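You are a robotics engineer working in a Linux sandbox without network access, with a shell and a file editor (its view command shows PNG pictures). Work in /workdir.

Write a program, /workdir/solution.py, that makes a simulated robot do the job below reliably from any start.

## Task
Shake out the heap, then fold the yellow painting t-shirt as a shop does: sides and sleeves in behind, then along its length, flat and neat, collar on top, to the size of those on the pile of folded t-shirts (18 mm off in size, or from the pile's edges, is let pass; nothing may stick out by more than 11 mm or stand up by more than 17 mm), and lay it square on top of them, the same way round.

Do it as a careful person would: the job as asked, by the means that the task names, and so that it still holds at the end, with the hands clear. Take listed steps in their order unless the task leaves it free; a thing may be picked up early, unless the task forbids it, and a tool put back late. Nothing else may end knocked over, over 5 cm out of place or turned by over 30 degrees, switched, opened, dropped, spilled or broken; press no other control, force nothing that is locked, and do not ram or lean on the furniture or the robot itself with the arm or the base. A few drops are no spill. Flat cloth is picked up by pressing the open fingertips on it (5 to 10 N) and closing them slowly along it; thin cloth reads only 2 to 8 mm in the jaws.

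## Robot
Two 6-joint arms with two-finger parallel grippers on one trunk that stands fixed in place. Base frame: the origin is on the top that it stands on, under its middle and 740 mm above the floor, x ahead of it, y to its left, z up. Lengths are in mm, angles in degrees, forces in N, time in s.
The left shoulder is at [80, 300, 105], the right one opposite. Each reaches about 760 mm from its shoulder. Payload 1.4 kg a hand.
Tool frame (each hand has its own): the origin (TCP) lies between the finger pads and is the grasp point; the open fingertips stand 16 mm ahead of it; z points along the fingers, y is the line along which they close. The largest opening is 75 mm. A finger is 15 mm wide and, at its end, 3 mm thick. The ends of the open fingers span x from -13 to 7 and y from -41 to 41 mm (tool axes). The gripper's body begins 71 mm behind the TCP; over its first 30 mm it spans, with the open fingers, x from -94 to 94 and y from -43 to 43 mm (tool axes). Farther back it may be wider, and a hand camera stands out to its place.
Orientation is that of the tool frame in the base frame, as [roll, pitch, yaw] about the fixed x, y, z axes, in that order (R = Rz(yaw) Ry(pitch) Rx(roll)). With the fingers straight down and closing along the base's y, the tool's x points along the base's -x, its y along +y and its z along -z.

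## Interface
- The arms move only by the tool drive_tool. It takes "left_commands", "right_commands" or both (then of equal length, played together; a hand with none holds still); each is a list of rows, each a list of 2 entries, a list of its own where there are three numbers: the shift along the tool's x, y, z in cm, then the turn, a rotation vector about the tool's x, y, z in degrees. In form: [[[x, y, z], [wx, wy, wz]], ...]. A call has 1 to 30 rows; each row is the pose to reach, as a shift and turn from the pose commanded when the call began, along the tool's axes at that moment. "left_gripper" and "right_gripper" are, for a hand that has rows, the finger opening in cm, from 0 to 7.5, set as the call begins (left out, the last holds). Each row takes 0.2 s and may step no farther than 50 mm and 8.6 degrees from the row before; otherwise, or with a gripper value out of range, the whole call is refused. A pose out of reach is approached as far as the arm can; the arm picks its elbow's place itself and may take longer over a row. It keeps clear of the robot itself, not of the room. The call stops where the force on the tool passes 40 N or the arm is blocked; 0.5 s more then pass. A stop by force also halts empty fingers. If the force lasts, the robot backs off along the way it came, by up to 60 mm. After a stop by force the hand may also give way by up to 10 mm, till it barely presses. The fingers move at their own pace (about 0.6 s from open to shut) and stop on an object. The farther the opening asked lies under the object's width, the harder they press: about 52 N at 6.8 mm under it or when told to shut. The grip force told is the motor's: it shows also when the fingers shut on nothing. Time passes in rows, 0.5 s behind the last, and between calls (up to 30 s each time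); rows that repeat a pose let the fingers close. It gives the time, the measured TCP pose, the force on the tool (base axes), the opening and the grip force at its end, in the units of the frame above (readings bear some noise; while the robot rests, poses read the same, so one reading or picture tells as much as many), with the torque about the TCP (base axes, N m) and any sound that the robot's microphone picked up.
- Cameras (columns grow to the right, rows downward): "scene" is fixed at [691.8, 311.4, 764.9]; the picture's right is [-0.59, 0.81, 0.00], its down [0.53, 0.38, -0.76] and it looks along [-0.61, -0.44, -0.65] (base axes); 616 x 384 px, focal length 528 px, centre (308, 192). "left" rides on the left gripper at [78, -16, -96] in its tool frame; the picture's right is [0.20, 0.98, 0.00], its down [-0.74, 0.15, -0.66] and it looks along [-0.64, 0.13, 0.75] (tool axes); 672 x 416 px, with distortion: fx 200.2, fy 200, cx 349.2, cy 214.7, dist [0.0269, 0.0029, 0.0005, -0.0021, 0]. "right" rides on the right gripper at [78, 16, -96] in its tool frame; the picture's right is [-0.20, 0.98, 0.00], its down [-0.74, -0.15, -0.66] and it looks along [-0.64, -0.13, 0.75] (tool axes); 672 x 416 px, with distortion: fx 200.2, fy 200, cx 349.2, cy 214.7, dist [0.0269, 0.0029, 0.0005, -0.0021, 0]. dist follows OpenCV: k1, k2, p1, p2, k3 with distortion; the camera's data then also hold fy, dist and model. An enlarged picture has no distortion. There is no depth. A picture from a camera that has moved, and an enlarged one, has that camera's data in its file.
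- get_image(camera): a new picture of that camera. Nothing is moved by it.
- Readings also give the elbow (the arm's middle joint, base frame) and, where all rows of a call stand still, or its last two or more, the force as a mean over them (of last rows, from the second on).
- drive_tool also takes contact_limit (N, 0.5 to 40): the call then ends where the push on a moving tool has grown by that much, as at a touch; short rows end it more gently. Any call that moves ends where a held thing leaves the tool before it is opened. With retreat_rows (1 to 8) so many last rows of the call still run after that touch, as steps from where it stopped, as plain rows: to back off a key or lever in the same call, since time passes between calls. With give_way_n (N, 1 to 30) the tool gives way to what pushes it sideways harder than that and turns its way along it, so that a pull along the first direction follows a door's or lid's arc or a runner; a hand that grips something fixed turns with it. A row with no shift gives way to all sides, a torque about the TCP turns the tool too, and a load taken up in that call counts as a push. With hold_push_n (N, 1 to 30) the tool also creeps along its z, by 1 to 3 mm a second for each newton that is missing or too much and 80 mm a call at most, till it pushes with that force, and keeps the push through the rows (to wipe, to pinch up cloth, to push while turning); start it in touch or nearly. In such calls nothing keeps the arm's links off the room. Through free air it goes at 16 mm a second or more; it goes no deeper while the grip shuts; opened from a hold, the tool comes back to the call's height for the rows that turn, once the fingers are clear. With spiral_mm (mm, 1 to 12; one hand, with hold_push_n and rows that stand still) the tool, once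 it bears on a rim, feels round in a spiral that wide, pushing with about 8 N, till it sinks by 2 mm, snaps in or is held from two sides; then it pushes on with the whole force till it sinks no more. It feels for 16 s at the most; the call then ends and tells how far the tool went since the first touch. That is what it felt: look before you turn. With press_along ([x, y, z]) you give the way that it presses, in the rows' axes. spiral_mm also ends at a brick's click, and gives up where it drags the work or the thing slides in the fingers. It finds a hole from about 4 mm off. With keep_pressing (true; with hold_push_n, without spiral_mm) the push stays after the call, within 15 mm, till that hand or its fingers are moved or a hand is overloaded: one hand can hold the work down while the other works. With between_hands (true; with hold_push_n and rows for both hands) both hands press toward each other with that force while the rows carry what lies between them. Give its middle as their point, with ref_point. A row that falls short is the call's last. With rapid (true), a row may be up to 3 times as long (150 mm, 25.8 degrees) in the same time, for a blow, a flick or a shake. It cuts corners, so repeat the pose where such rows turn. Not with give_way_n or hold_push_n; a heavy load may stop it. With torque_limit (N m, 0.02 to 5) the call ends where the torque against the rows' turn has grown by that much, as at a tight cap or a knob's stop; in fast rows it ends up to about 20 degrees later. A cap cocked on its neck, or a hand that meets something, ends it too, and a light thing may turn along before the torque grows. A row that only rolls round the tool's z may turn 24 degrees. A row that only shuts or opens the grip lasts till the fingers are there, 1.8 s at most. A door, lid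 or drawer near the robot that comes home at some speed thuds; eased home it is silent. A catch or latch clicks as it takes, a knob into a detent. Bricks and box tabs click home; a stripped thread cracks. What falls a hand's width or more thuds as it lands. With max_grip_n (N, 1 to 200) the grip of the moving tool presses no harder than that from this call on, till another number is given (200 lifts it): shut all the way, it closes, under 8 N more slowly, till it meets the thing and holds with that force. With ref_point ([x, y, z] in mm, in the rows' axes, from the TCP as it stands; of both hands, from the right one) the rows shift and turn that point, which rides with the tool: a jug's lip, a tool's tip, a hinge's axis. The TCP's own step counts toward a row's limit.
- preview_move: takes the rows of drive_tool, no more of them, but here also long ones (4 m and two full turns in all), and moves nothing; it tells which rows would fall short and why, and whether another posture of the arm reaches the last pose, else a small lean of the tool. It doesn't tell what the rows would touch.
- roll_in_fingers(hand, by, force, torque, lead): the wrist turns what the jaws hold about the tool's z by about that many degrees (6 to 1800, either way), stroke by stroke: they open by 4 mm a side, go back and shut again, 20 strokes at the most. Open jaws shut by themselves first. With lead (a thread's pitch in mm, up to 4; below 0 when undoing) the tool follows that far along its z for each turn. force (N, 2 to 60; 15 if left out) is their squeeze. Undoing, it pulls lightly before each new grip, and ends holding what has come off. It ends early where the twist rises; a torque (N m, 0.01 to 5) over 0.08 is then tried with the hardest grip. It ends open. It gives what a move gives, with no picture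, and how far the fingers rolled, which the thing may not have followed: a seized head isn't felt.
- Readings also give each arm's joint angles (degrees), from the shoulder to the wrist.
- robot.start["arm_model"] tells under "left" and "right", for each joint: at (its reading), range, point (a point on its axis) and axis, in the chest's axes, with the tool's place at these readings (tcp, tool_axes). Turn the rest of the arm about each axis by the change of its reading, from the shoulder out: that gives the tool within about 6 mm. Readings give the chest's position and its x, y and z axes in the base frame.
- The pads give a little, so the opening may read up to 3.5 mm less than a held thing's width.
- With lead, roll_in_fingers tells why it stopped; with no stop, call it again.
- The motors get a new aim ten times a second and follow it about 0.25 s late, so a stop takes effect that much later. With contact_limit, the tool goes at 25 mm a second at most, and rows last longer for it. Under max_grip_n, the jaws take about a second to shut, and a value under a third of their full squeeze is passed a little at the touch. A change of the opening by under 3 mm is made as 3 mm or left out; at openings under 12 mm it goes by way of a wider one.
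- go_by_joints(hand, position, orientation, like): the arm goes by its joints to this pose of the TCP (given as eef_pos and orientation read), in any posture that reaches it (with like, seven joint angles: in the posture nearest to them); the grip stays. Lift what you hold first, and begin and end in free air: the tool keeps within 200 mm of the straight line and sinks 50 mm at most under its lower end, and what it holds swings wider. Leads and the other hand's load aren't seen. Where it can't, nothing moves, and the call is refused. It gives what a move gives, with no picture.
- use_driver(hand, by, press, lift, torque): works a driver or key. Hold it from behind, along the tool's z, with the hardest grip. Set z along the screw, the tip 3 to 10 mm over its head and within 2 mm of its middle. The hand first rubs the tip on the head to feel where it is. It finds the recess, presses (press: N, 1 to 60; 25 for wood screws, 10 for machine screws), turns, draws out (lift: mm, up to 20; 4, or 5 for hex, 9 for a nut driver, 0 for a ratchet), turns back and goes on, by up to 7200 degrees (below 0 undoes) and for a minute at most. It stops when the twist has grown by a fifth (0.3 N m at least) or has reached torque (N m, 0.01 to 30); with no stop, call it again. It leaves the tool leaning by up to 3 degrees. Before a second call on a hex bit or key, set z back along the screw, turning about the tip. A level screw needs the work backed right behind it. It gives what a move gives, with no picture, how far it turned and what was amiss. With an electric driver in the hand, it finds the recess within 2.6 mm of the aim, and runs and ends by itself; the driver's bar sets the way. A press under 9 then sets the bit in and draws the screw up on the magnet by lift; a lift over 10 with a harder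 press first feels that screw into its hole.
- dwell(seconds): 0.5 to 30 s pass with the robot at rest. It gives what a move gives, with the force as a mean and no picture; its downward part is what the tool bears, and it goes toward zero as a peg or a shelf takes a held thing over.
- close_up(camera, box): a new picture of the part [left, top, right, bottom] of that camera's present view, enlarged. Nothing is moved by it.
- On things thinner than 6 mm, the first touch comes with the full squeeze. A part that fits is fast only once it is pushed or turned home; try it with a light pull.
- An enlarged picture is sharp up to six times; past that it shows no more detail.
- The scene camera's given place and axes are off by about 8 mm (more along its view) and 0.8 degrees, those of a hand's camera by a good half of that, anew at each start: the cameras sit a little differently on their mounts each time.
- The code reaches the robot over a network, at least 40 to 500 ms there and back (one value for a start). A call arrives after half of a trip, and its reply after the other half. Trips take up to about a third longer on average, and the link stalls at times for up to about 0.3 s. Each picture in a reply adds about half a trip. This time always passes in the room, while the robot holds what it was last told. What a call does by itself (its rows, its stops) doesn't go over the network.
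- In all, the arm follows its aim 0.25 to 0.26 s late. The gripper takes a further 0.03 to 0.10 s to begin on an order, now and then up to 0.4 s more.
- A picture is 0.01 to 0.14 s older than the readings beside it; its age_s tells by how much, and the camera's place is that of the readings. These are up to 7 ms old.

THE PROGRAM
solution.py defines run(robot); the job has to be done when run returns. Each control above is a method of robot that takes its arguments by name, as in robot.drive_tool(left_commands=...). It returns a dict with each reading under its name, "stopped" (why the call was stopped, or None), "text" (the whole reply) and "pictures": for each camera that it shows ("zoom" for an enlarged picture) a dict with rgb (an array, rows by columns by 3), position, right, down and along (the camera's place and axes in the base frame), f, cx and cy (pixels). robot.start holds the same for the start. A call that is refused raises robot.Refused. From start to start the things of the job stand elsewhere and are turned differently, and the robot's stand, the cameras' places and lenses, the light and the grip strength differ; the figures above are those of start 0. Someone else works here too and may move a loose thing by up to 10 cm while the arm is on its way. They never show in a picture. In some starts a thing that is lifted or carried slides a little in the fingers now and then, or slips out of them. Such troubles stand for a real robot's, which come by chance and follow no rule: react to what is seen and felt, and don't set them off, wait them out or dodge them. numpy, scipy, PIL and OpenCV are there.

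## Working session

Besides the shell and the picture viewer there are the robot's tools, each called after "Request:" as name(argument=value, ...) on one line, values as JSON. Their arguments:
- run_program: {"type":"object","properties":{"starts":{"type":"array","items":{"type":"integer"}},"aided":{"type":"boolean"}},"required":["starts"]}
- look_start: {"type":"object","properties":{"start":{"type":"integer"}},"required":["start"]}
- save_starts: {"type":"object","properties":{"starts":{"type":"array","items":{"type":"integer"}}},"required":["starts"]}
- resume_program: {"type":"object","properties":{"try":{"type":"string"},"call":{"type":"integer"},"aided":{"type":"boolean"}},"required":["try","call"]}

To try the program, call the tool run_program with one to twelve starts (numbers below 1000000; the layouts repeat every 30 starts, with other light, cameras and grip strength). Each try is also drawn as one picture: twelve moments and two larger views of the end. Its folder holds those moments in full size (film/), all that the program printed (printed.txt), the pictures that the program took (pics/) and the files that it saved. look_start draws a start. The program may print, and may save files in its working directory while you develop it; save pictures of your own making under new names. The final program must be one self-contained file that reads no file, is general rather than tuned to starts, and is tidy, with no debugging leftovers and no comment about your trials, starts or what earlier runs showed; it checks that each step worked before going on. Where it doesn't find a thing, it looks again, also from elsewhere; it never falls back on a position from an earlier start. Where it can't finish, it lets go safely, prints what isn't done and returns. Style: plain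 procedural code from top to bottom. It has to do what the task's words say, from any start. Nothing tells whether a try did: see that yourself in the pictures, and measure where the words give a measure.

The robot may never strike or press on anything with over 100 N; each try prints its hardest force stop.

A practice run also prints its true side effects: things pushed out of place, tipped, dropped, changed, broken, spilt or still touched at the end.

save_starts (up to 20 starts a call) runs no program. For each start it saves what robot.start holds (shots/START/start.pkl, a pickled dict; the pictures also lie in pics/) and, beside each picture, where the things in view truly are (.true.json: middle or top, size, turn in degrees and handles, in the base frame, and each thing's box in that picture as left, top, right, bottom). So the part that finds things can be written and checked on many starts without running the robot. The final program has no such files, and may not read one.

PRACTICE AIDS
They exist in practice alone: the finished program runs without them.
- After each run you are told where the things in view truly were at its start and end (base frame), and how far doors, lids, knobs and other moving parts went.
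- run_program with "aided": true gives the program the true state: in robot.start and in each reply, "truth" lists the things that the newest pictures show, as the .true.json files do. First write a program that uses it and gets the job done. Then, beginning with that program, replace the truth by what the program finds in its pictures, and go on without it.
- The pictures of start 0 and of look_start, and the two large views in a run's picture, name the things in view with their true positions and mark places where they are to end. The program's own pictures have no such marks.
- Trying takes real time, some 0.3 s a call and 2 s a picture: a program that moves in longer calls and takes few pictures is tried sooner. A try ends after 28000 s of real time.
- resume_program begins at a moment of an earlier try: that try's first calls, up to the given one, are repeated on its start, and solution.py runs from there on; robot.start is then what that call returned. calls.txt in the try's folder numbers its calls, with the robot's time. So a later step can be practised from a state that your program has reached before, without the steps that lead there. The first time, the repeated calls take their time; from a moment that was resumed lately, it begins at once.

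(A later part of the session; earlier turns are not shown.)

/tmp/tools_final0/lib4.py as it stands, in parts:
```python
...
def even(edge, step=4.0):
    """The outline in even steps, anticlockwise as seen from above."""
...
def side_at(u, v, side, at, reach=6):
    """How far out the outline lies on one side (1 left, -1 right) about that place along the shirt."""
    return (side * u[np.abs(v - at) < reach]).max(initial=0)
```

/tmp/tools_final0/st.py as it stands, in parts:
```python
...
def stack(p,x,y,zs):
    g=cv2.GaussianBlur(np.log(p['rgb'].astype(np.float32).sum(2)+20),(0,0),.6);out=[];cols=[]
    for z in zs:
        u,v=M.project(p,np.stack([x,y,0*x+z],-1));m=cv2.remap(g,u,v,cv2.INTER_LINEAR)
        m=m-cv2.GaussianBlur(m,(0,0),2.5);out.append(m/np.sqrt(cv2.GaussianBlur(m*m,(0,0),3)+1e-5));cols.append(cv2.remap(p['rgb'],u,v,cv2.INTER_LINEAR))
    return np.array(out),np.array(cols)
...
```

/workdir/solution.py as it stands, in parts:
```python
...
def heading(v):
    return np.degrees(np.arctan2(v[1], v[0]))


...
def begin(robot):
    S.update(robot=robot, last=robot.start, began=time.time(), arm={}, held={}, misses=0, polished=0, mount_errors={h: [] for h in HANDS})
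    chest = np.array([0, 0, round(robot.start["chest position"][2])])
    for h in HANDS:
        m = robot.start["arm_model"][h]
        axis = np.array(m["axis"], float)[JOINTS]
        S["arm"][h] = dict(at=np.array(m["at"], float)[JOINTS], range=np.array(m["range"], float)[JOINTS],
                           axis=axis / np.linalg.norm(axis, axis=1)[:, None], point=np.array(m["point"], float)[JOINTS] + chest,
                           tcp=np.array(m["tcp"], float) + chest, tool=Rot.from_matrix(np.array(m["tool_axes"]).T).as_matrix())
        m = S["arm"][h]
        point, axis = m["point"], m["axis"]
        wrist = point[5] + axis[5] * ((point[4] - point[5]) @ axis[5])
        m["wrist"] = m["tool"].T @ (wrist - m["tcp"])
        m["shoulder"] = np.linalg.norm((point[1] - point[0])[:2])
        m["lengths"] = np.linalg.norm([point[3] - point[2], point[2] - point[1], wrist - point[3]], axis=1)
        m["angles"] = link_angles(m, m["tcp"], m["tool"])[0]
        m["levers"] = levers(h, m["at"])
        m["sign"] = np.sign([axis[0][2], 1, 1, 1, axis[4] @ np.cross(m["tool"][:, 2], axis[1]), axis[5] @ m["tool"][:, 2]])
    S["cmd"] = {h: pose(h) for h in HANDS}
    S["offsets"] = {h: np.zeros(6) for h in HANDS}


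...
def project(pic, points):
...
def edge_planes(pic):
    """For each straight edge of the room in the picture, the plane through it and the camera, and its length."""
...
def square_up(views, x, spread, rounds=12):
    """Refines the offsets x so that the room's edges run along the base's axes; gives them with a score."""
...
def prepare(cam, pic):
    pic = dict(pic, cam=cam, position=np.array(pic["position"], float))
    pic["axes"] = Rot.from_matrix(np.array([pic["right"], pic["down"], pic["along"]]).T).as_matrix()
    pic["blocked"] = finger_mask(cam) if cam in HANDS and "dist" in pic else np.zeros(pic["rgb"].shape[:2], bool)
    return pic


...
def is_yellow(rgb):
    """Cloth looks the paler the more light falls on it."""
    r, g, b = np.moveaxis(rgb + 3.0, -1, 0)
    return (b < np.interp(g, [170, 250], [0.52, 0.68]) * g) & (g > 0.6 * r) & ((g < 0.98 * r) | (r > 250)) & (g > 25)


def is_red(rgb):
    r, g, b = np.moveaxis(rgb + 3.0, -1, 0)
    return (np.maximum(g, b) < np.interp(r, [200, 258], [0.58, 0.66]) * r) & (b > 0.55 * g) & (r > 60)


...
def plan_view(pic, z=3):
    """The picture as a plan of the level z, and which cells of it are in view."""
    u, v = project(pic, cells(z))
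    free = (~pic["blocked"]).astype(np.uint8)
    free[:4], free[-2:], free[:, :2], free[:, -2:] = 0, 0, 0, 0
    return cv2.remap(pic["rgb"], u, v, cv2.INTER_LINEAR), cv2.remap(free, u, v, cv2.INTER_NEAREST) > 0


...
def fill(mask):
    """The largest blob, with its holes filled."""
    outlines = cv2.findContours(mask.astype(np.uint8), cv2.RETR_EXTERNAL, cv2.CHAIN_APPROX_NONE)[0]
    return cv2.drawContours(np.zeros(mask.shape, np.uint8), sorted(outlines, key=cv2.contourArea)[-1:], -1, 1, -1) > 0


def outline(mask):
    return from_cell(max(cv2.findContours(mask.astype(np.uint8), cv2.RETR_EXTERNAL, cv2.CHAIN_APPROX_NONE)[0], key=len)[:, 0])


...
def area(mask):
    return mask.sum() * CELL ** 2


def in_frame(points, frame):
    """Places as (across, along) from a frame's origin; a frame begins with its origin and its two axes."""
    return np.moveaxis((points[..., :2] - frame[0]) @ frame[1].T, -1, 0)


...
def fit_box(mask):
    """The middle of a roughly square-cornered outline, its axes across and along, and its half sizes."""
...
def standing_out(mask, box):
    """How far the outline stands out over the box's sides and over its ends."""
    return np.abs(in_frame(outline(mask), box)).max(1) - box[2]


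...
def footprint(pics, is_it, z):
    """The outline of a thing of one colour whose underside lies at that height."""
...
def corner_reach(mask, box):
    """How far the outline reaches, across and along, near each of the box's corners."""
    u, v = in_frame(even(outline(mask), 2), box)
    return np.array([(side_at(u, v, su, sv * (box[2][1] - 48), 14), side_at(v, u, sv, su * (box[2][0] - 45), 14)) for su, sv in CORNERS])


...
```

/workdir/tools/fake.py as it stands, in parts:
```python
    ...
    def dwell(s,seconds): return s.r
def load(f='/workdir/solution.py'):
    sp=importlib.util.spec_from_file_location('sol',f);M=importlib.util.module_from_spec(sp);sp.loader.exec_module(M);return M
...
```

```bash
cd /workdir; cat > /tmp/plan10.py <<'EOF'
import sys,glob,cv2,numpy as np,json,importlib.util
from scipy.spatial.transform import Rotation as Rot
sp=importlib.util.spec_from_file_location('M','/workdir/solution.py');M=importlib.util.module_from_spec(sp);sp.loader.exec_module(M)
run=sys.argv[1]
key=lambda f:int(f.split('/')[-1].split('_')[0])
def load(f):
    d=json.load(open(f[:-4]+'.json'));d['rgb']=cv2.imread(f)[...,::-1].copy();return M.prepare('left',d)
def fix(pics):
    views=[M.edge_planes(p)+(np.eye(3),np.zeros(3)) for p in pics]
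    g=np.radians(np.arange(-8,8.1,1.0));T=np.stack(np.meshgrid(g,g,g),-1).reshape(-1,3);R=Rot.from_rotvec(T).as_matrix()
    sc=sum(np.exp(-(np.abs(R@v[0].T).min(1)/0.018)**2)@np.minimum(v[1],.5) for v in views)
    w=max((M.square_up(views,T[i],np.radians([4,4,4])) for i in np.argsort(-sc)[:6]),key=lambda t:t[1])[0]
    Q=Rot.from_rotvec(w).as_matrix();out=[]
    for p in pics:
        # camera sits at [78,-16,-96] in the tool frame
        cam=np.array([[.20,.98,0],[-.74,.15,-.66],[-.64,.13,.75]]).T
        tool=p['axes']@Rot.from_matrix(cam).as_matrix().T;arm=tool@[78,-16,-96]
        out.append(dict(p,axes=Q@p['axes'],position=p['position']-arm+Q@arm))
    return out
tiles=[]
for s in sys.argv[2:]:
    d='/workdir/runs/%s_start%s/pics/'%(run,s)
    L=sorted(glob.glob(d+'*_left.png'),key=key)
    P=[json.load(open(f[:-4]+'.json'))['position'] for f in L]
    A,B=[],[]
    for G,ref in ((A,P[-2]),(B,P[-1])):
        idx=[i for i in range(len(L)) if np.linalg.norm(np.subtract(P[i],ref))<6]
        pics=[load(L[i]) for i in idx]
        red=[p for p in pics if M.is_red(p['rgb'].astype(float)).sum()>M.is_yellow(p['rgb'].astype(float)).sum()*0.25 and M.plan_view(p,30)[0].size and M.area(M.fill(M.is_red(M.plan_view(p,30)[0].astype(float))))>25000]
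        G+=fix([red[-1],pics[-1]])
    rm=M.footprint([A[0],B[0]],M.is_red,29);ym=M.footprint([A[1],B[1]],M.is_yellow,47)
    rb,yb=M.fit_box(rm),M.fit_box(ym)
    def tile(p,z):
        t=np.arange(-160,160,1.0)[::-1];u,v=np.meshgrid(t,t)
        pts=np.dstack([rb[0]+u[...,None]*rb[1][0]+v[...,None]*rb[1][1],np.full(u.shape,float(z))])
        im=cv2.remap(p['rgb'],*M.project(p,pts),cv2.INTER_CUBIC)[...,::-1].copy()
        o=M.in_frame(M.outline(rm),rb);cv2.polylines(im,[np.int32(np.c_[159-o[0],159-o[1]])],True,(255,0,0),1)
        return im
    e=M.corner_reach(ym,rb)-M.YELLOW_GROWS-M.corner_reach(rm,rb)-M.RED_SHRINKS
    uv=M.in_frame(M.outline(ym),rb);ruv=M.in_frame(M.outline(rm),rb)
    ext=lambda a:np.array([a[0].max(),-a[0].min(),a[1].max(),-a[1].min()])
    print(s,'red',(2*rb[2]).round(),'yellow',(2*yb[2]).round(),'centre off',M.in_frame(yb[0],rb).round(),'turn %.1f'%(M.heading(yb[1][1])-M.heading(rb[1][1])),'extents past red L,R,far,near',(ext(uv)-ext(ruv)-7).round(),'out',M.standing_out(ym,yb).round())
    im=np.hstack([tile(A[1],47),tile(B[1],47)]);cv2.putText(im,s,(4,18),0,.6,(0,0,255),2);tiles.append(im)
while len(tiles)%2: tiles.append(0*tiles[0])
cv2.imwrite('/workdir/view/p.png',np.vstack([np.hstack(tiles[i:i+2]) for i in range(0,len(tiles),2)]))
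EOF
python3 /tmp/plan10.py 040 270 273 277 280 283 286 289 292 295 298
```

```text
270 red [199. 229.] yellow [221. 239.] centre off [ 0. -1.] turn -1.1 extents past red L,R,far,near [ 3.  8. -3.  2.] out [5. 4.]
273 red [199. 233.] yellow [229. 241.] centre off [ 1. -5.] turn 0.4 extents past red L,R,far,near [ 9. 13. -7.  5.] out [10.  4.]
277 red [204. 231.] yellow [216. 245.] centre off [-2. -7.] turn 2.1 extents past red L,R,far,near [-0.  3. -7. 10.] out [10.  4.]
280 red [202. 233.] yellow [222. 248.] centre off [-1.  5.] turn 1.1 extents past red L,R,far,near [4. 5. 3. 2.] out [6. 6.]
283 red [196. 230.] yellow [208. 246.] centre off [ 2. -1.] turn 0.6 extents past red L,R,far,near [1. 1. 0. 9.] out [7. 7.]
286 red [196. 224.] yellow [215. 245.] centre off [6. 0.] turn -0.0 extents past red L,R,far,near [10. -3.  8.  7.] out [6. 6.]
289 red [197. 231.] yellow [211. 238.] centre off [ 1. -3.] turn 0.5 extents past red L,R,far,near [ 2.  1. -7.  6.] out [6. 8.]
292 red [201. 232.] yellow [213. 245.] centre off [ 5. -3.] turn -1.8 extents past red L,R,far,near [ 9.  1. -2.  5.] out [8. 5.]
295 red [198. 228.] yellow [206. 248.] centre off [3. 0.] turn 3.7 extents past red L,R,far,near [ 1. -6. 11.  8.] out [2. 5.]
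298 red [198. 225.] yellow [203. 236.] centre off [-0. -4.] turn -1.1 extents past red L,R,far,near [-4. -2. -6.  2.] out [4. 2.]
```

View /workdir/view/p.png

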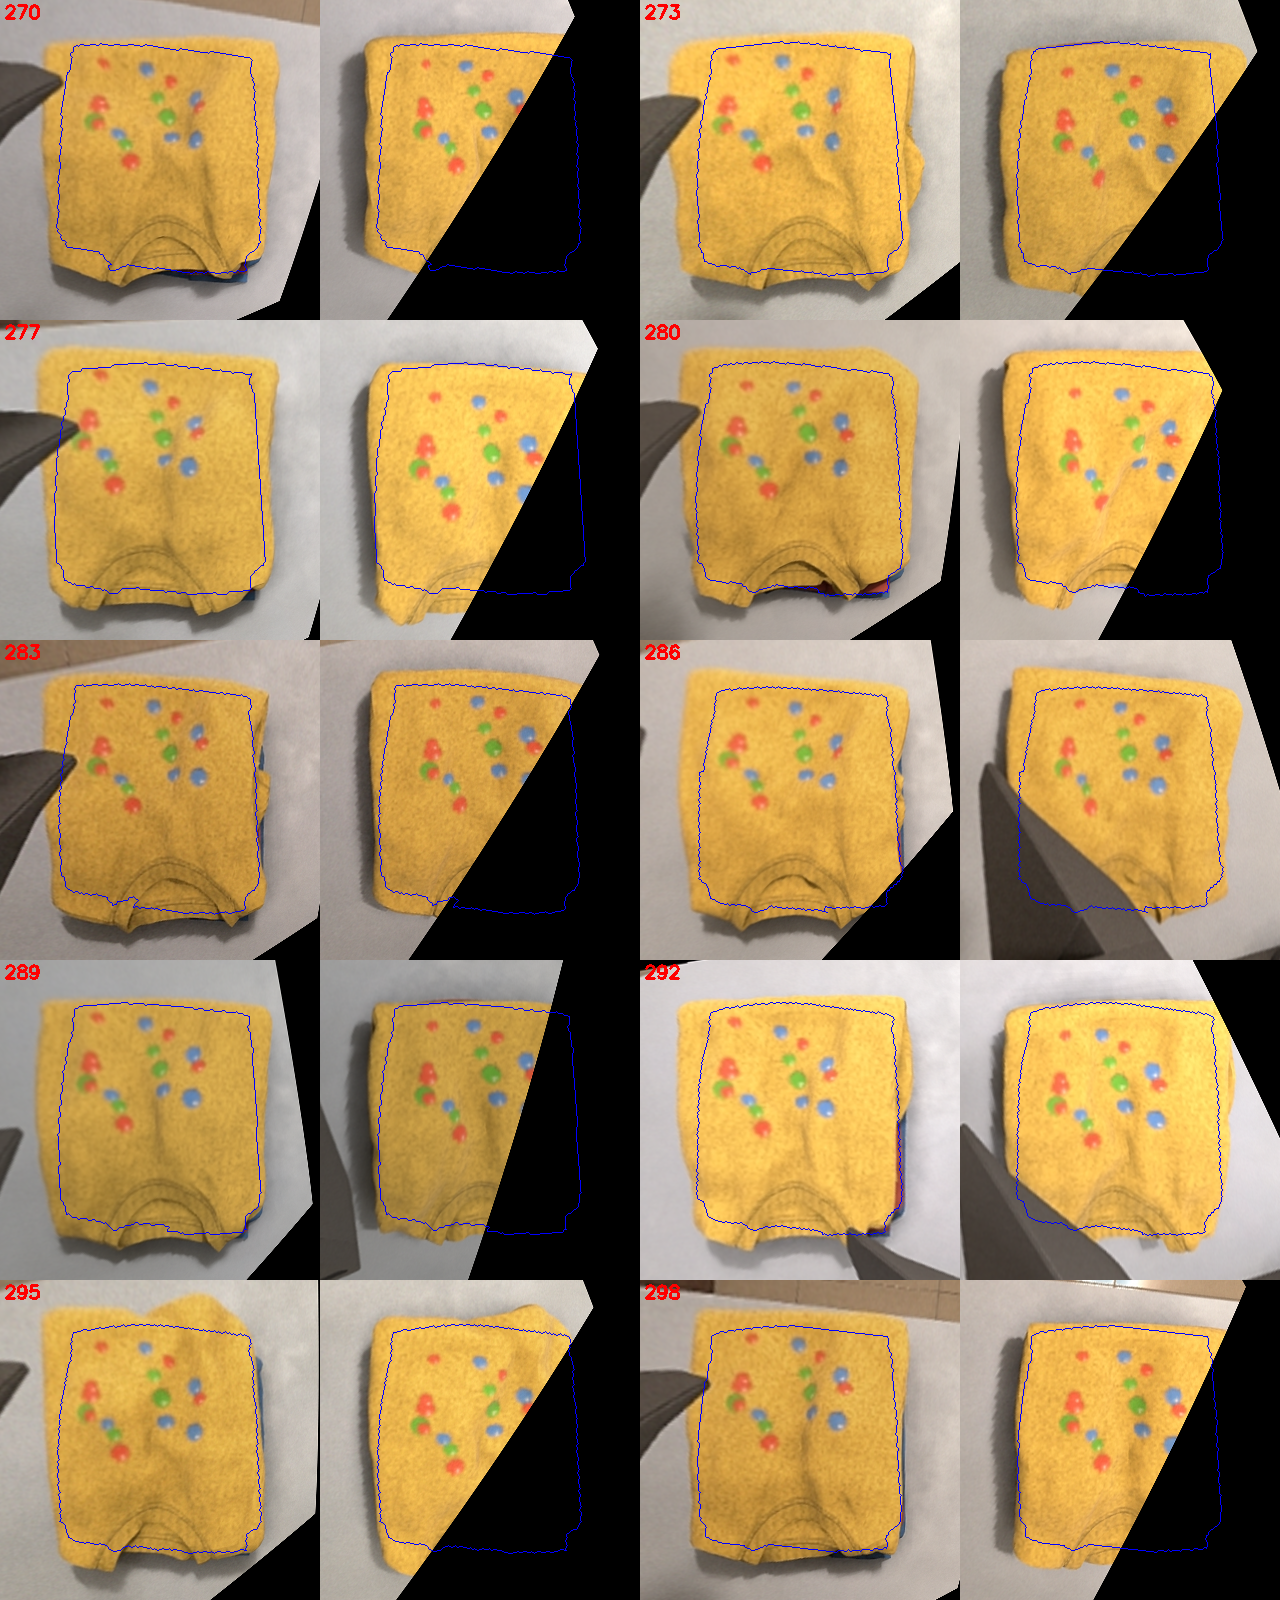

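```bash
cd /workdir; cat > /tmp/seq40.py <<'EOF'
import sys,glob,cv2,numpy as np,json
key=lambda f:int(f.split('/')[-1].split('_')[0])
s=sys.argv[1]
d='/workdir/runs/040_start%s/pics/'%s
fs=sorted(glob.glob(d+'*_right.png'),key=key)[4:]
T=[]
for f in fs:
    im=cv2.imread(f)[0:300,150:520];im=cv2.resize(im,(160,130),interpolation=cv2.INTER_AREA)
    cv2.putText(im,str(key(f)),(2,12),0,.4,(0,0,255),1);T.append(im)
while len(T)%10:T.append(0*T[0])
cv2.imwrite('/workdir/view/s%s.png'%s,np.vstack([np.hstack(T[i:i+10]) for i in range(0,len(T),10)]))
print(s,len(fs))
EOF
for s in 277 292 289 273 280 298 270; do python3 /tmp/seq40.py $s; done
python3 - <<'EOF'
for s in (283,286,295):
    L=[l.split() for l in open(f'/workdir/runs/040_start{s}/calls.txt')]
    t=[float(l[1]) for l in L];n=[l[3] for l in L]
    runs=[];k=0
    for i,x in enumerate(n):
        if x=='drive_tool':k+=1
        else:
            if k>1:runs.append((i+1,k))
            k=0
    print(s,runs)
    idx=[i for i,x in enumerate(n) if x!='drive_tool']
EOF
sed -n 205,250p runs/040_start286/calls.txt | awk '{printf "%s:%s:%s ", $1,$2,substr($4,1,1)}'; echo; sed -n 178,215p runs/040_start283/calls.txt | awk '{printf "%s:%s:%s ", $1,$2,substr($4,1,1)}'
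```

```text
277 43
292 63
289 53
273 45
280 38
298 36
270 29
283 [(12, 2), (32, 10), (49, 15), (66, 15), (83, 15), (101, 16), (117, 14), (133, 14), (155, 20), (165, 8), (175, 8), (186, 9), (207, 15), (233, 23), (238, 2)]
286 [(12, 2), (32, 10), (48, 14), (65, 15), (82, 15), (99, 15), (108, 7), (117, 7), (131, 12), (147, 14), (164, 15), (185, 19), (195, 8), (205, 8), (216, 9), (239, 17), (265, 23), (270, 2)]
295 [(12, 2), (32, 10), (50, 16), (66, 14), (82, 14), (99, 15), (115, 14), (131, 14), (147, 14), (163, 14), (185, 20), (195, 8), (205, 8), (216, 9), (238, 16), (248, 7), (258, 7), (284, 23), (289, 2)]
205:327.1:g 206:327.3:g 207:330.8:d 208:332.2:d 209:334.2:d 210:337.1:d 211:340.5:d 212:341.5:d 213:343.0:d 214:345.2:d 215:348.4:d 216:348.5:g 217:350.6:d 218:350.7:g 219:353.1:d 220:353.2:g 221:353.4:g 222:355.8:d 223:357.5:d 224:358.8:d 225:360.9:d 226:361.8:d 227:363.8:d 228:365.4:d 229:368.1:d 230:372.3:d 231:376.0:d 232:377.2:d 233:378.4:d 234:379.9:d 235:380.9:d 236:382.3:d 237:385.8:d 238:388.0:d 239:388.1:g 240:390.2:d 241:390.3:g 242:393.3:d 243:395.8:d 244:398.4:d 245:401.0:d 246:403.4:d 247:405.9:d 248:408.3:d 249:410.8:d 250:413.3:d 
178:291.5:d 179:293.4:d 180:296.2:d 181:299.7:d 182:300.7:d 183:302.0:d 184:304.0:d 185:307.0:d 186:307.1:g 187:309.1:d 188:309.2:g 189:311.6:d 190:311.7:g 191:311.9:g 192:314.3:d 193:315.9:d 194:317.2:d 195:319.2:d 196:321.1:d 197:323.6:d 198:327.6:d 199:331.5:d 200:332.7:d 201:333.7:d 202:335.6:d 203:336.6:d 204:338.1:d 205:341.1:d 206:343.2:d 207:343.3:g 208:345.2:d 209:345.3:g 210:347.7:d 211:350.1:d 212:352.8:d 213:355.4:d 214:357.9:d 215:360.4:d 
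```

View /workdir/view/s277.png

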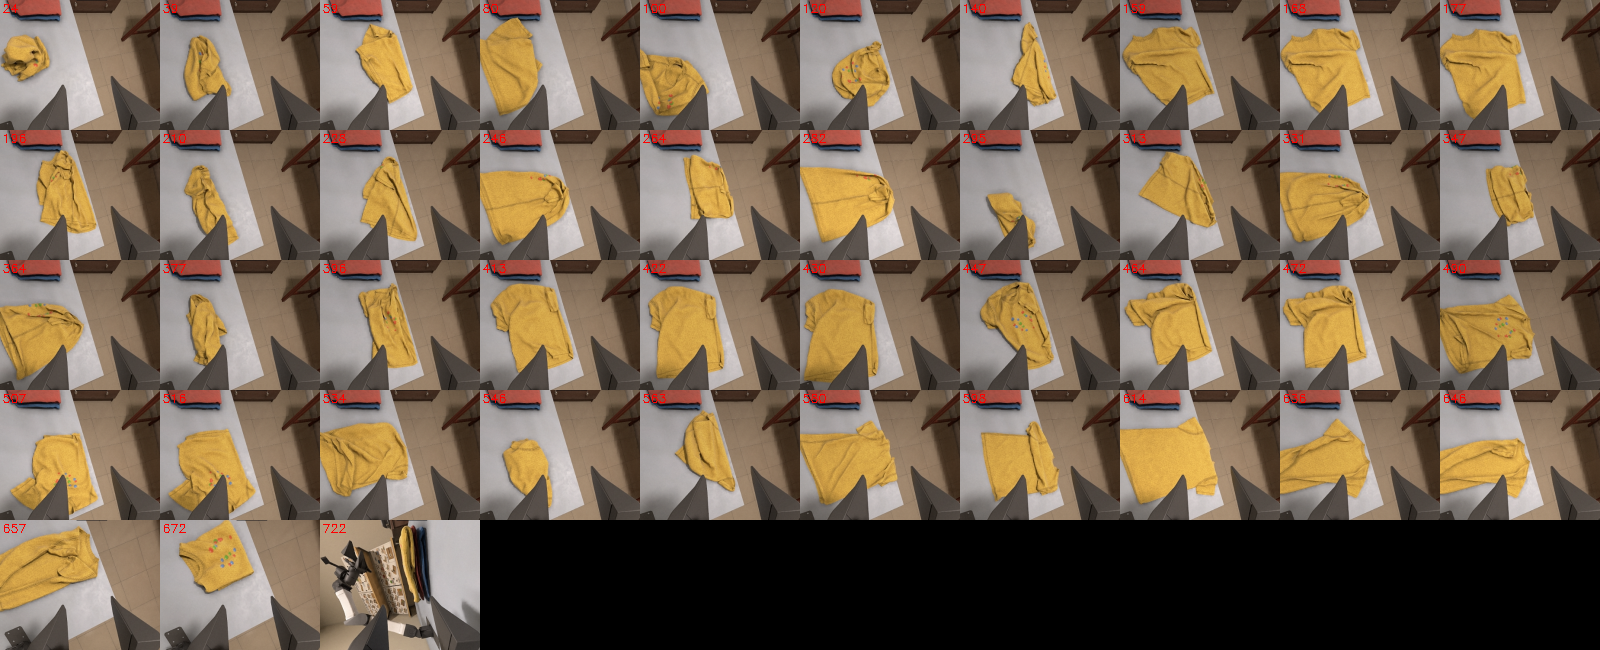

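View /workdir/view/s292.png

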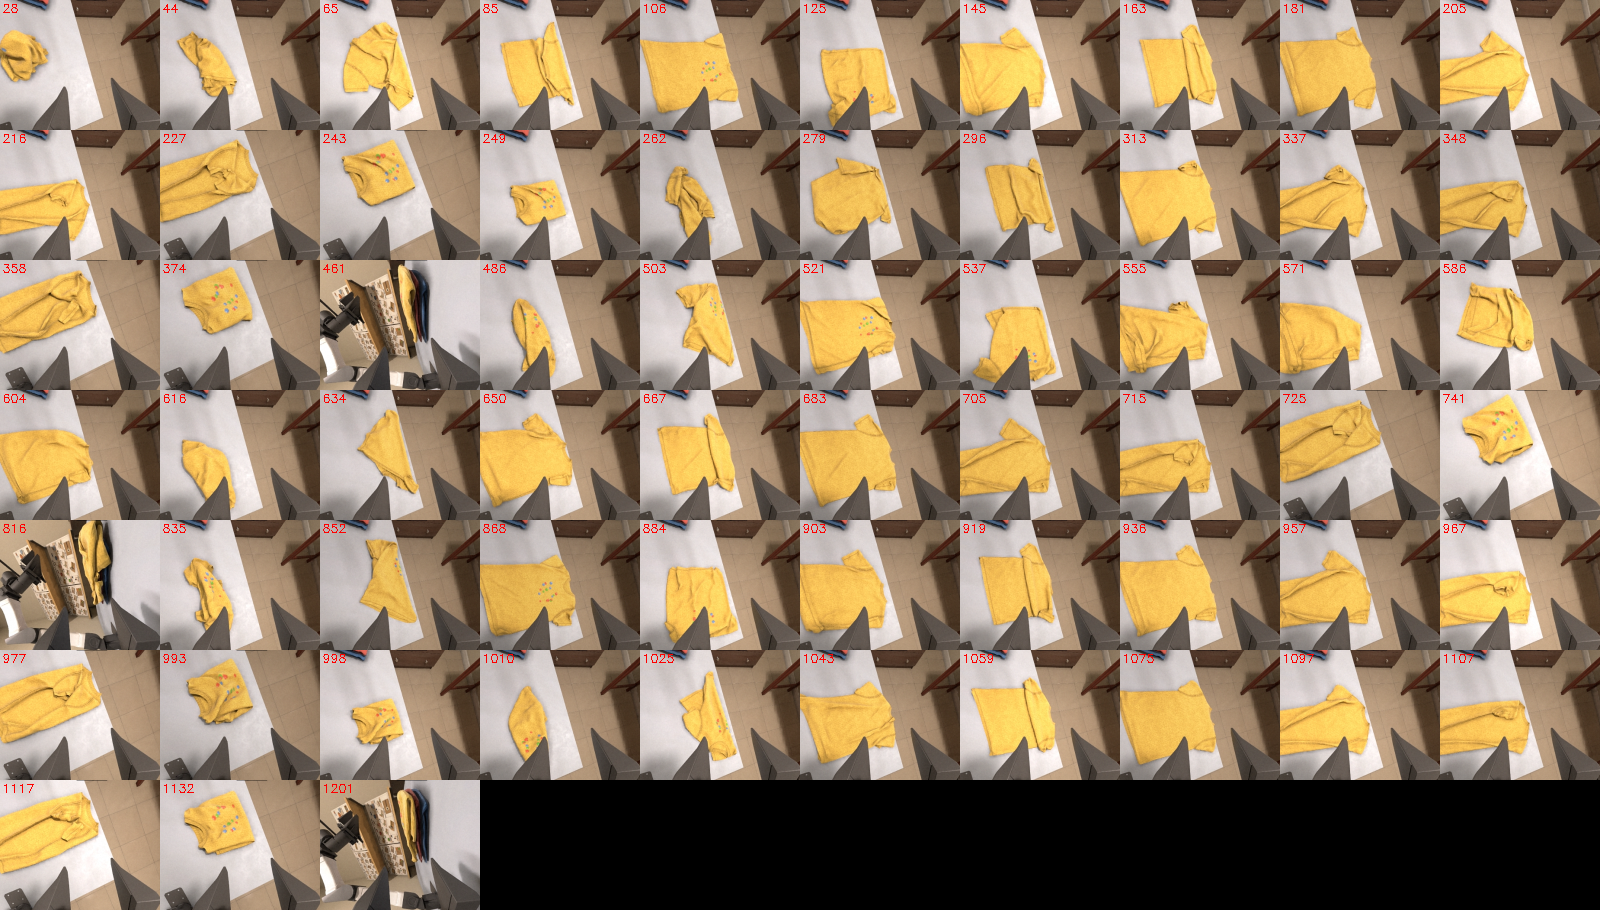

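```bash
cd /workdir; python3 - <<'EOF'
import cv2,numpy as np
cv2.imwrite('view/sA.png',np.vstack([cv2.imread(f'view/s{s}.png') for s in (289,273)]))
cv2.imwrite('view/sB.png',np.vstack([cv2.imread(f'view/s{s}.png') for s in (280,298,270)]))
EOF
cat >> /tmp/plan10.py <<'EOF'
if len(sys.argv)==3:
    def big(p,z):
        t=np.arange(-150,150,.4)[::-1];u,v=np.meshgrid(t,t)
        pts=np.dstack([rb[0]+u[...,None]*rb[1][0]+v[...,None]*rb[1][1],np.full(u.shape,float(z))])
        im=cv2.remap(p['rgb'],*M.project(p,pts),cv2.INTER_CUBIC)[...,::-1].copy()
        for k in range(-140,141,10):
            x=int((150-k)/.4);cv2.line(im,(x,395),(x,405 if k%50 else 420),(0,0,0),1)
        return im
    cv2.imwrite('/workdir/view/b.png',np.hstack([big(A[0],31),big(A[1],44)]))
    u,v=M.in_frame(M.even(M.outline(ym),2),rb);ru,rv=M.in_frame(M.even(M.outline(rm),2),rb)
    for at in range(-90,111,20):print(at,'yellow L,R',[round(M.side_at(u,v,s,at)+1-2) for s in(1,-1)],'red',[round(M.side_at(ru,rv,s,at)+1+5) for s in(1,-1)])
EOF
python3 /tmp/plan10.py 040 273
```

```text
273 red [199. 233.] yellow [229. 241.] centre off [ 1. -5.] turn 0.4 extents past red L,R,far,near [ 9. 13. -7.  5.] out [10.  4.]
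-90 yellow L,R [112, 106] red [106, 108]
-70 yellow L,R [113, 108] red [107, 109]
-50 yellow L,R [111, 111] red [107, 107]
-30 yellow L,R [112, 118] red [108, 107]
-10 yellow L,R [115, 122] red [108, 105]
10 yellow L,R [116, 119] red [107, 105]
30 yellow L,R [117, 110] red [105, 104]
50 yellow L,R [116, 110] red [102, 102]
70 yellow L,R [114, 111] red [98, 100]
90 yellow L,R [113, 112] red [94, 98]
110 yellow L,R [103, 112] red [92, 95]
```

View /workdir/view/sA.png

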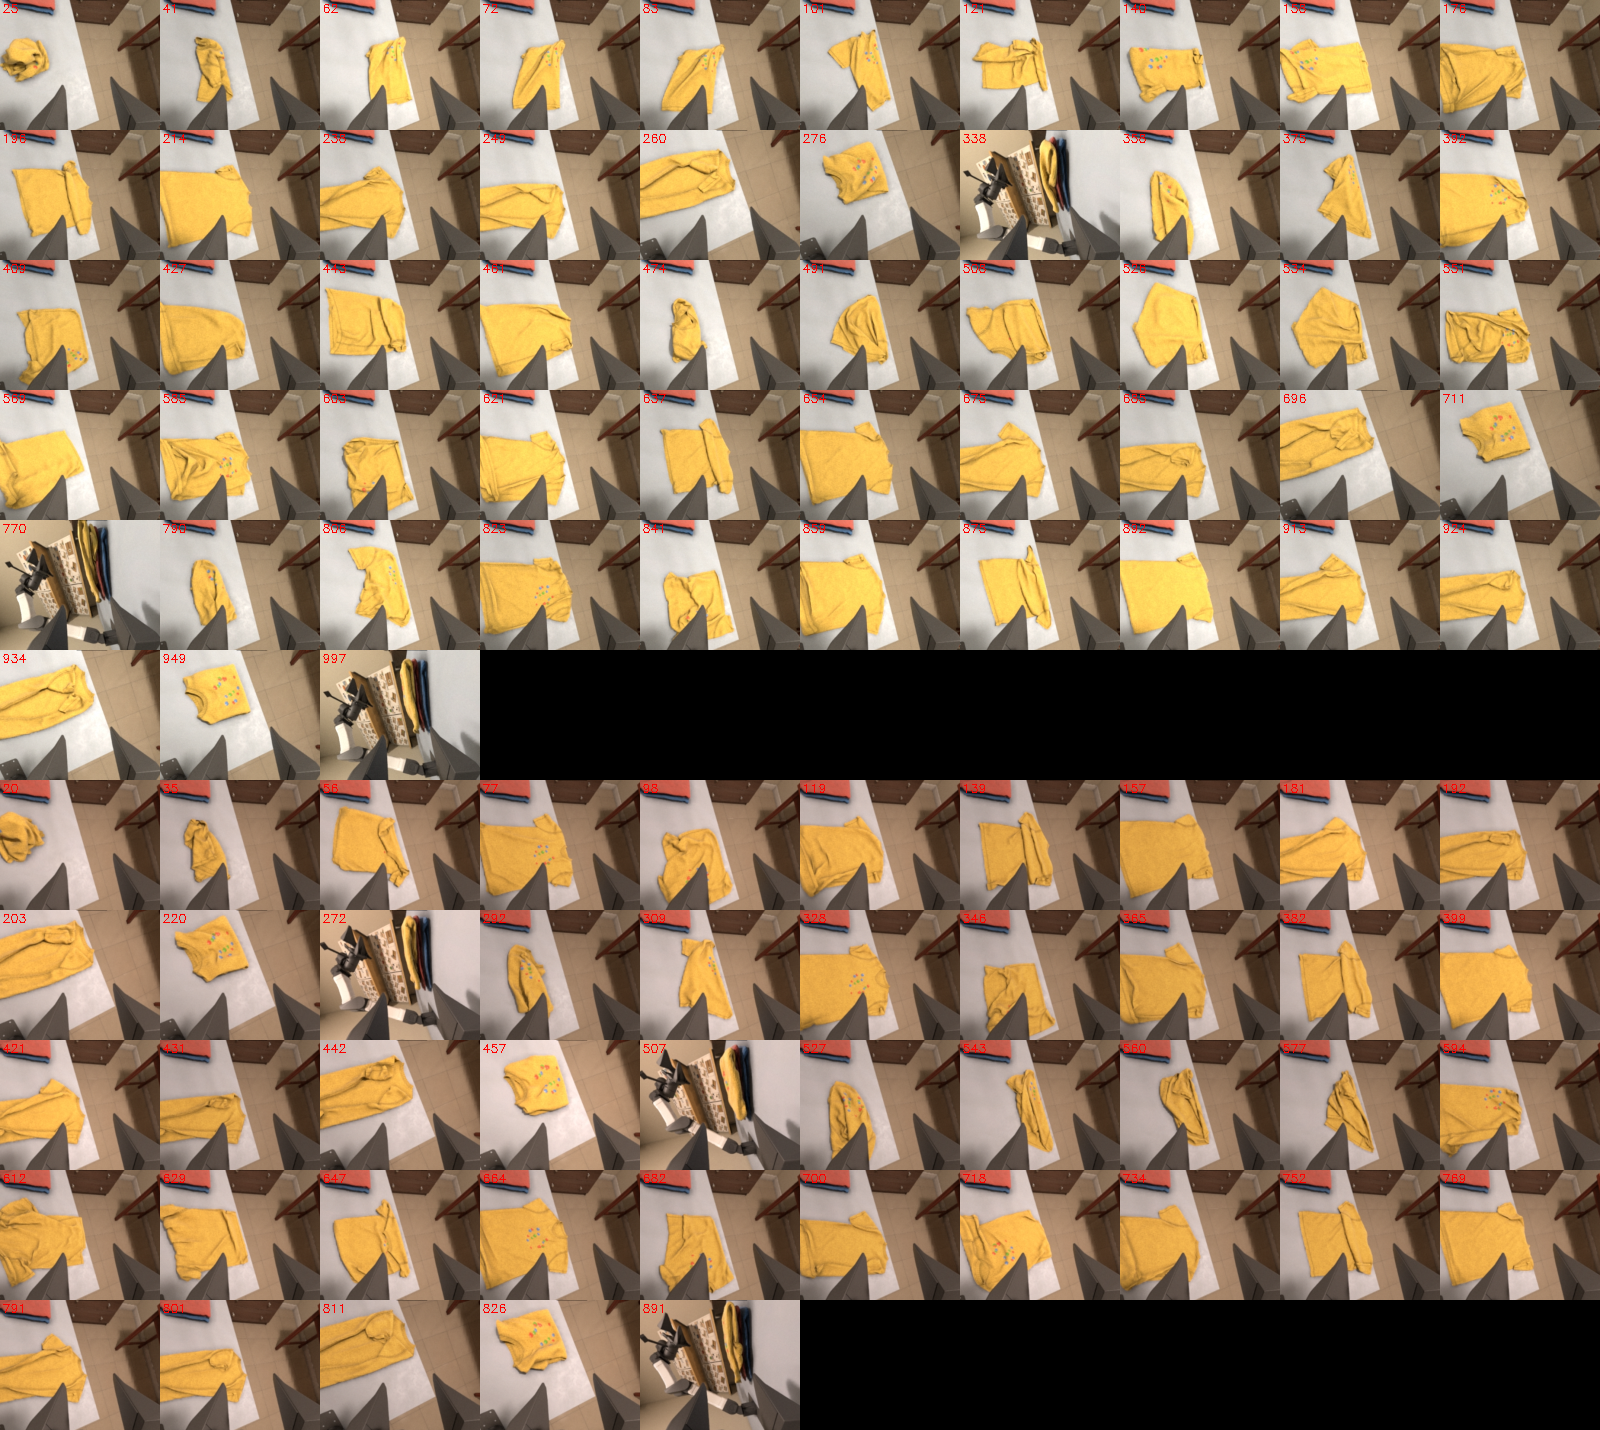

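View /workdir/view/sB.png

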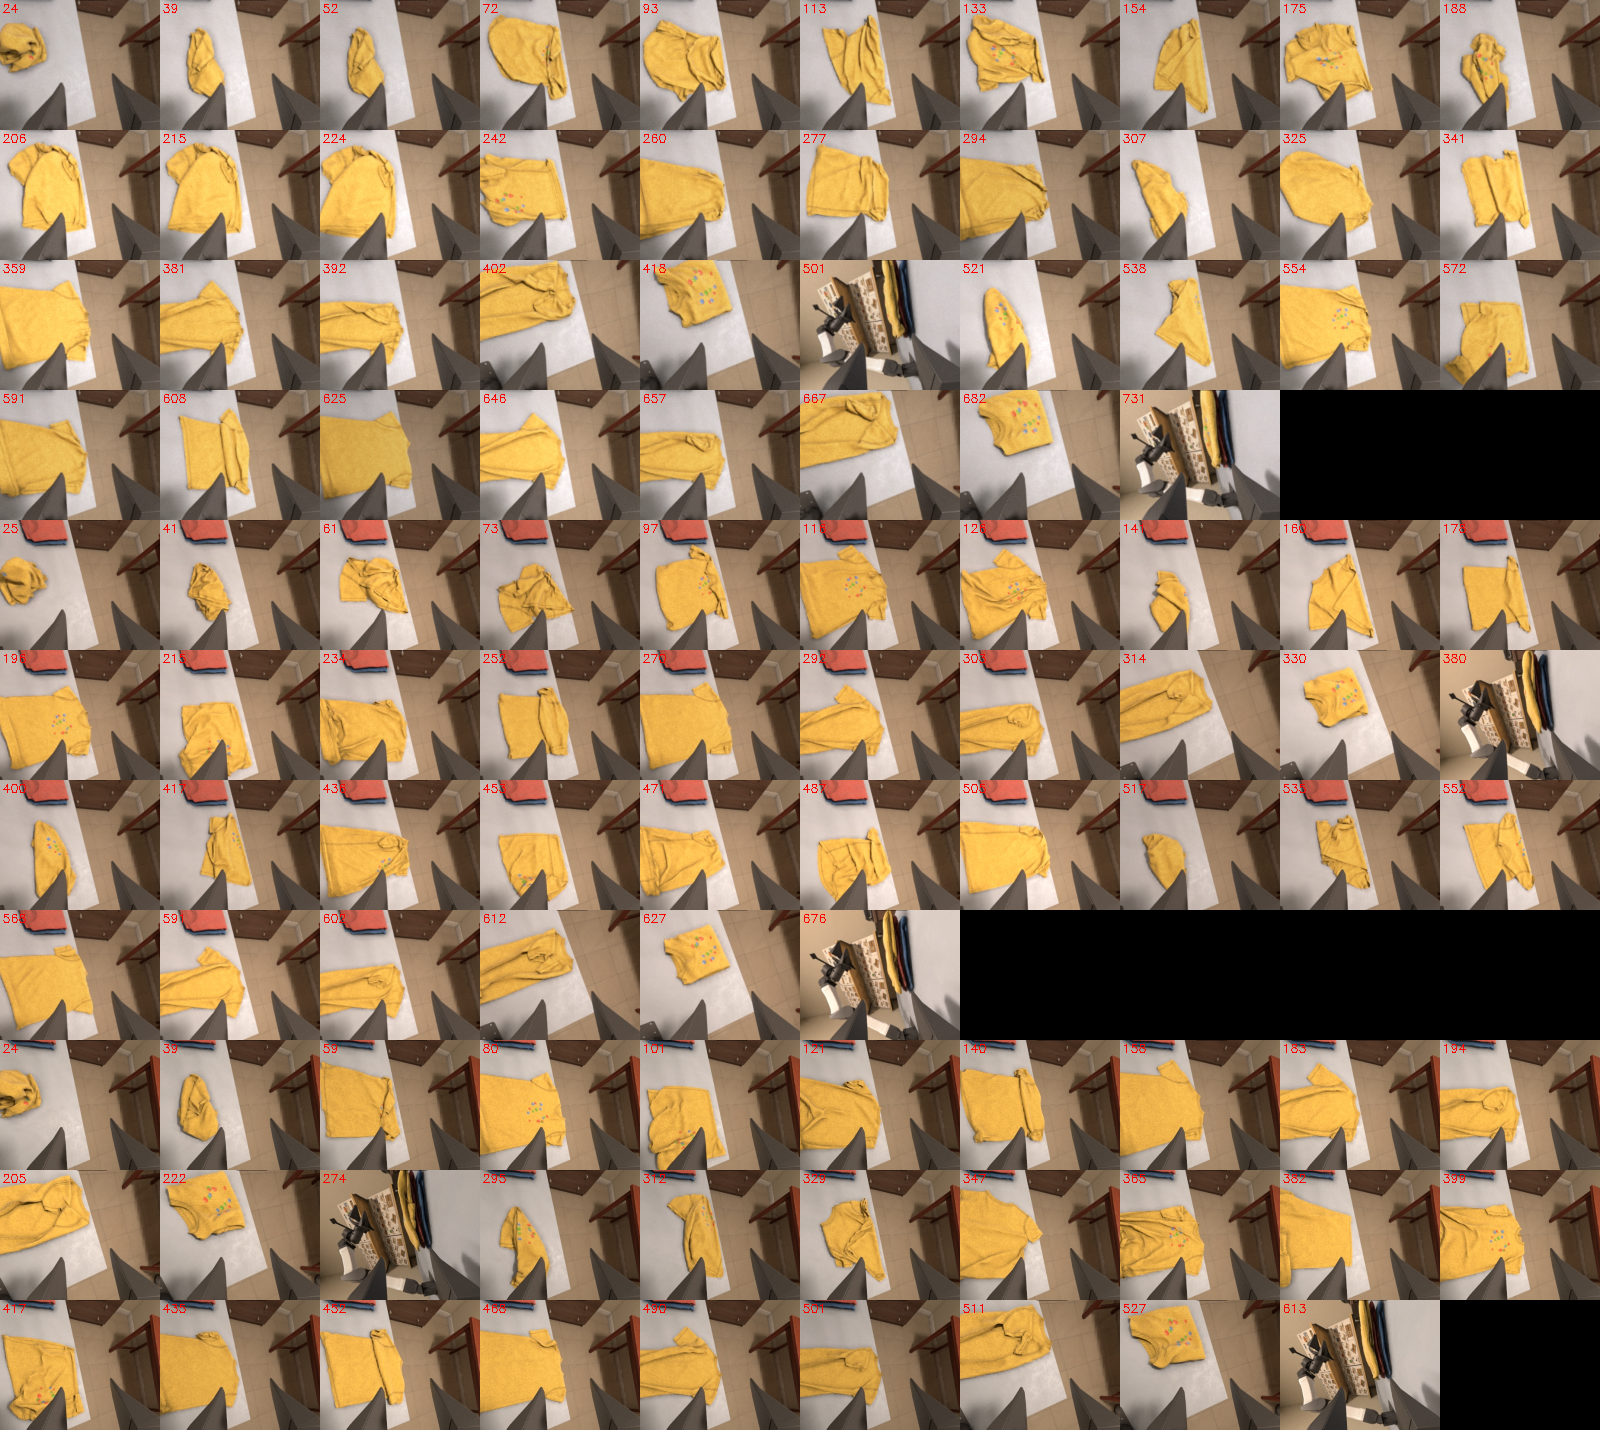

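View /workdir/view/b.png

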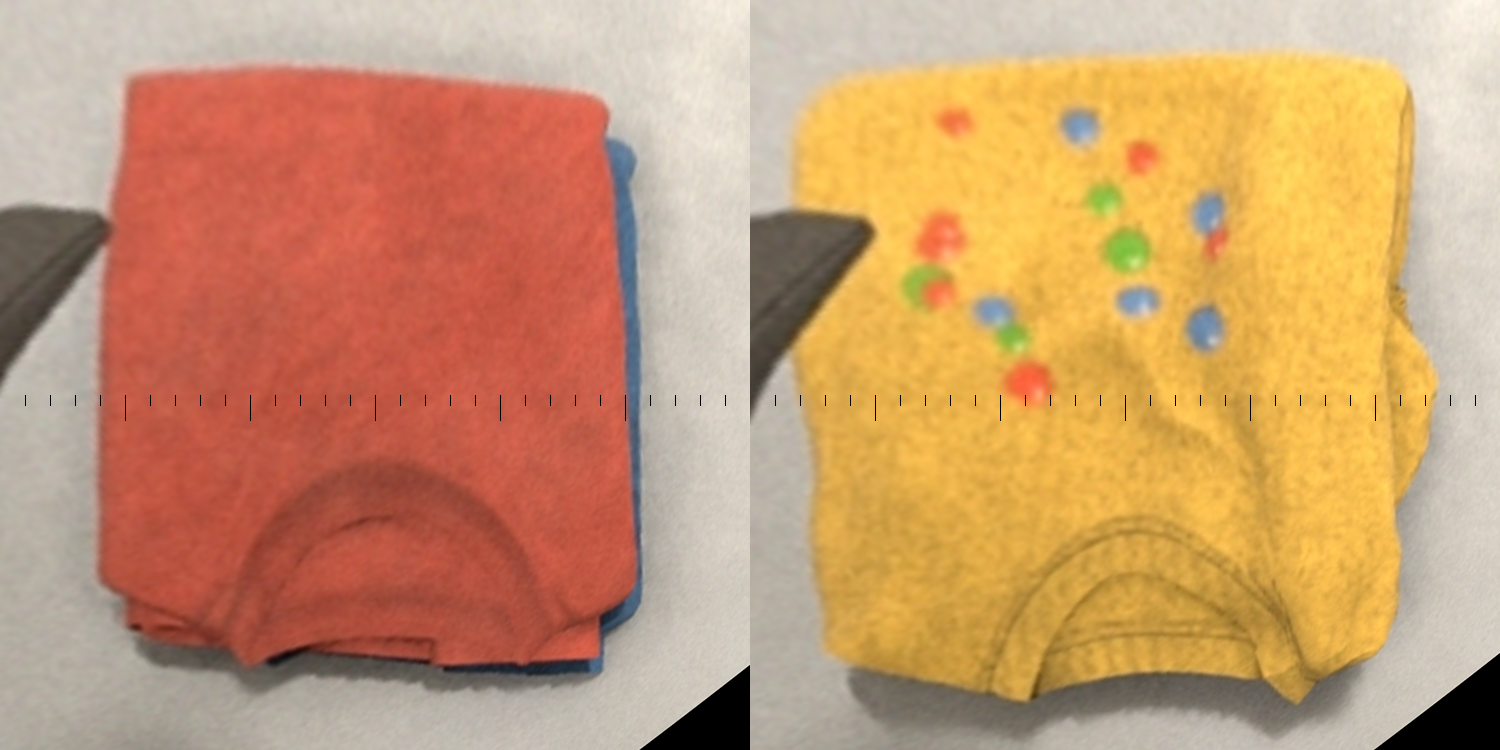

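```bash
cd /workdir; cat >> /tmp/plan10.py <<'EOF'
    im=big(A[1],46);cv2.putText(im,sys.argv[2],(4,24),0,.9,(0,0,255),2);cv2.imwrite('/tmp/big_%s.png'%sys.argv[2],im)
    cv2.imwrite('/tmp/bigB_%s.png'%sys.argv[2],big(B[1],46))
EOF
for s in 270 277 280 283 286 289 292 295 298; do python3 /tmp/plan10.py 040 $s > /tmp/o_$s.txt & 
[ $((s%2)) = 0 ] && wait; done; wait
python3 - <<'EOF'
import cv2,numpy as np
R=lambda s:cv2.imread(f'/tmp/big_{s}.png')
cv2.imwrite('/workdir/view/c1.png',np.vstack([np.hstack([R(283),R(292)]),np.hstack([R(295),R(277)])]))
k=lambda s:cv2.resize(R(s),(500,500),interpolation=cv2.INTER_AREA)
cv2.imwrite('/workdir/view/c2.png',np.vstack([np.hstack([k(270),k(280),k(286)]),np.hstack([k(289),k(298),cv2.resize(cv2.imread('/tmp/bigB_295.png'),(500,500))])]))
EOF
cat /tmp/o_283.txt /tmp/o_292.txt /tmp/o_277.txt
```

```text
283 red [196. 230.] yellow [208. 246.] centre off [ 2. -1.] turn 0.6 extents past red L,R,far,near [1. 1. 0. 9.] out [7. 7.]
-90 yellow L,R [103, 104] red [99, 105]
-70 yellow L,R [102, 101] red [104, 106]
-50 yellow L,R [102, 97] red [105, 105]
-30 yellow L,R [102, 98] red [106, 104]
-10 yellow L,R [103, 105] red [106, 103]
10 yellow L,R [105, 107] red [105, 103]
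30 yellow L,R [105, 103] red [103, 102]
50 yellow L,R [107, 98] red [101, 101]
70 yellow L,R [106, 101] red [97, 100]
90 yellow L,R [106, 105] red [93, 98]
110 yellow L,R [104, 101] red [90, 82]
292 red [201. 232.] yellow [213. 245.] centre off [ 5. -3.] turn -1.8 extents past red L,R,far,near [ 9.  1. -2.  5.] out [8. 5.]
-90 yellow L,R [100, 92] red [101, 107]
-70 yellow L,R [100, 94] red [108, 109]
-50 yellow L,R [106, 93] red [108, 108]
-30 yellow L,R [112, 93] red [107, 107]
-10 yellow L,R [115, 96] red [107, 106]
10 yellow L,R [117, 105] red [107, 106]
30 yellow L,R [112, 109] red [106, 105]
50 yellow L,R [114, 110] red [104, 103]
70 yellow L,R [111, 109] red [101, 103]
90 yellow L,R [110, 107] red [96, 100]
110 yellow L,R [106, 103] red [94, 95]
277 red [204. 231.] yellow [216. 245.] centre off [-2. -7.] turn 2.1 extents past red L,R,far,near [-0.  3. -7. 10.] out [10.  4.]
-90 yellow L,R [99, 110] red [107, 111]
-70 yellow L,R [100, 111] red [109, 112]
-50 yellow L,R [102, 110] red [111, 111]
-30 yellow L,R [103, 108] red [110, 109]
-10 yellow L,R [104, 107] red [110, 108]
10 yellow L,R [107, 106] red [108, 107]
30 yellow L,R [108, 106] red [107, 105]
50 yellow L,R [108, 108] red [104, 104]
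70 yellow L,R [109, 109] red [101, 103]
90 yellow L,R [106, 113] red [97, 101]
110 yellow L,R [100, 115] red [94, 96]
```

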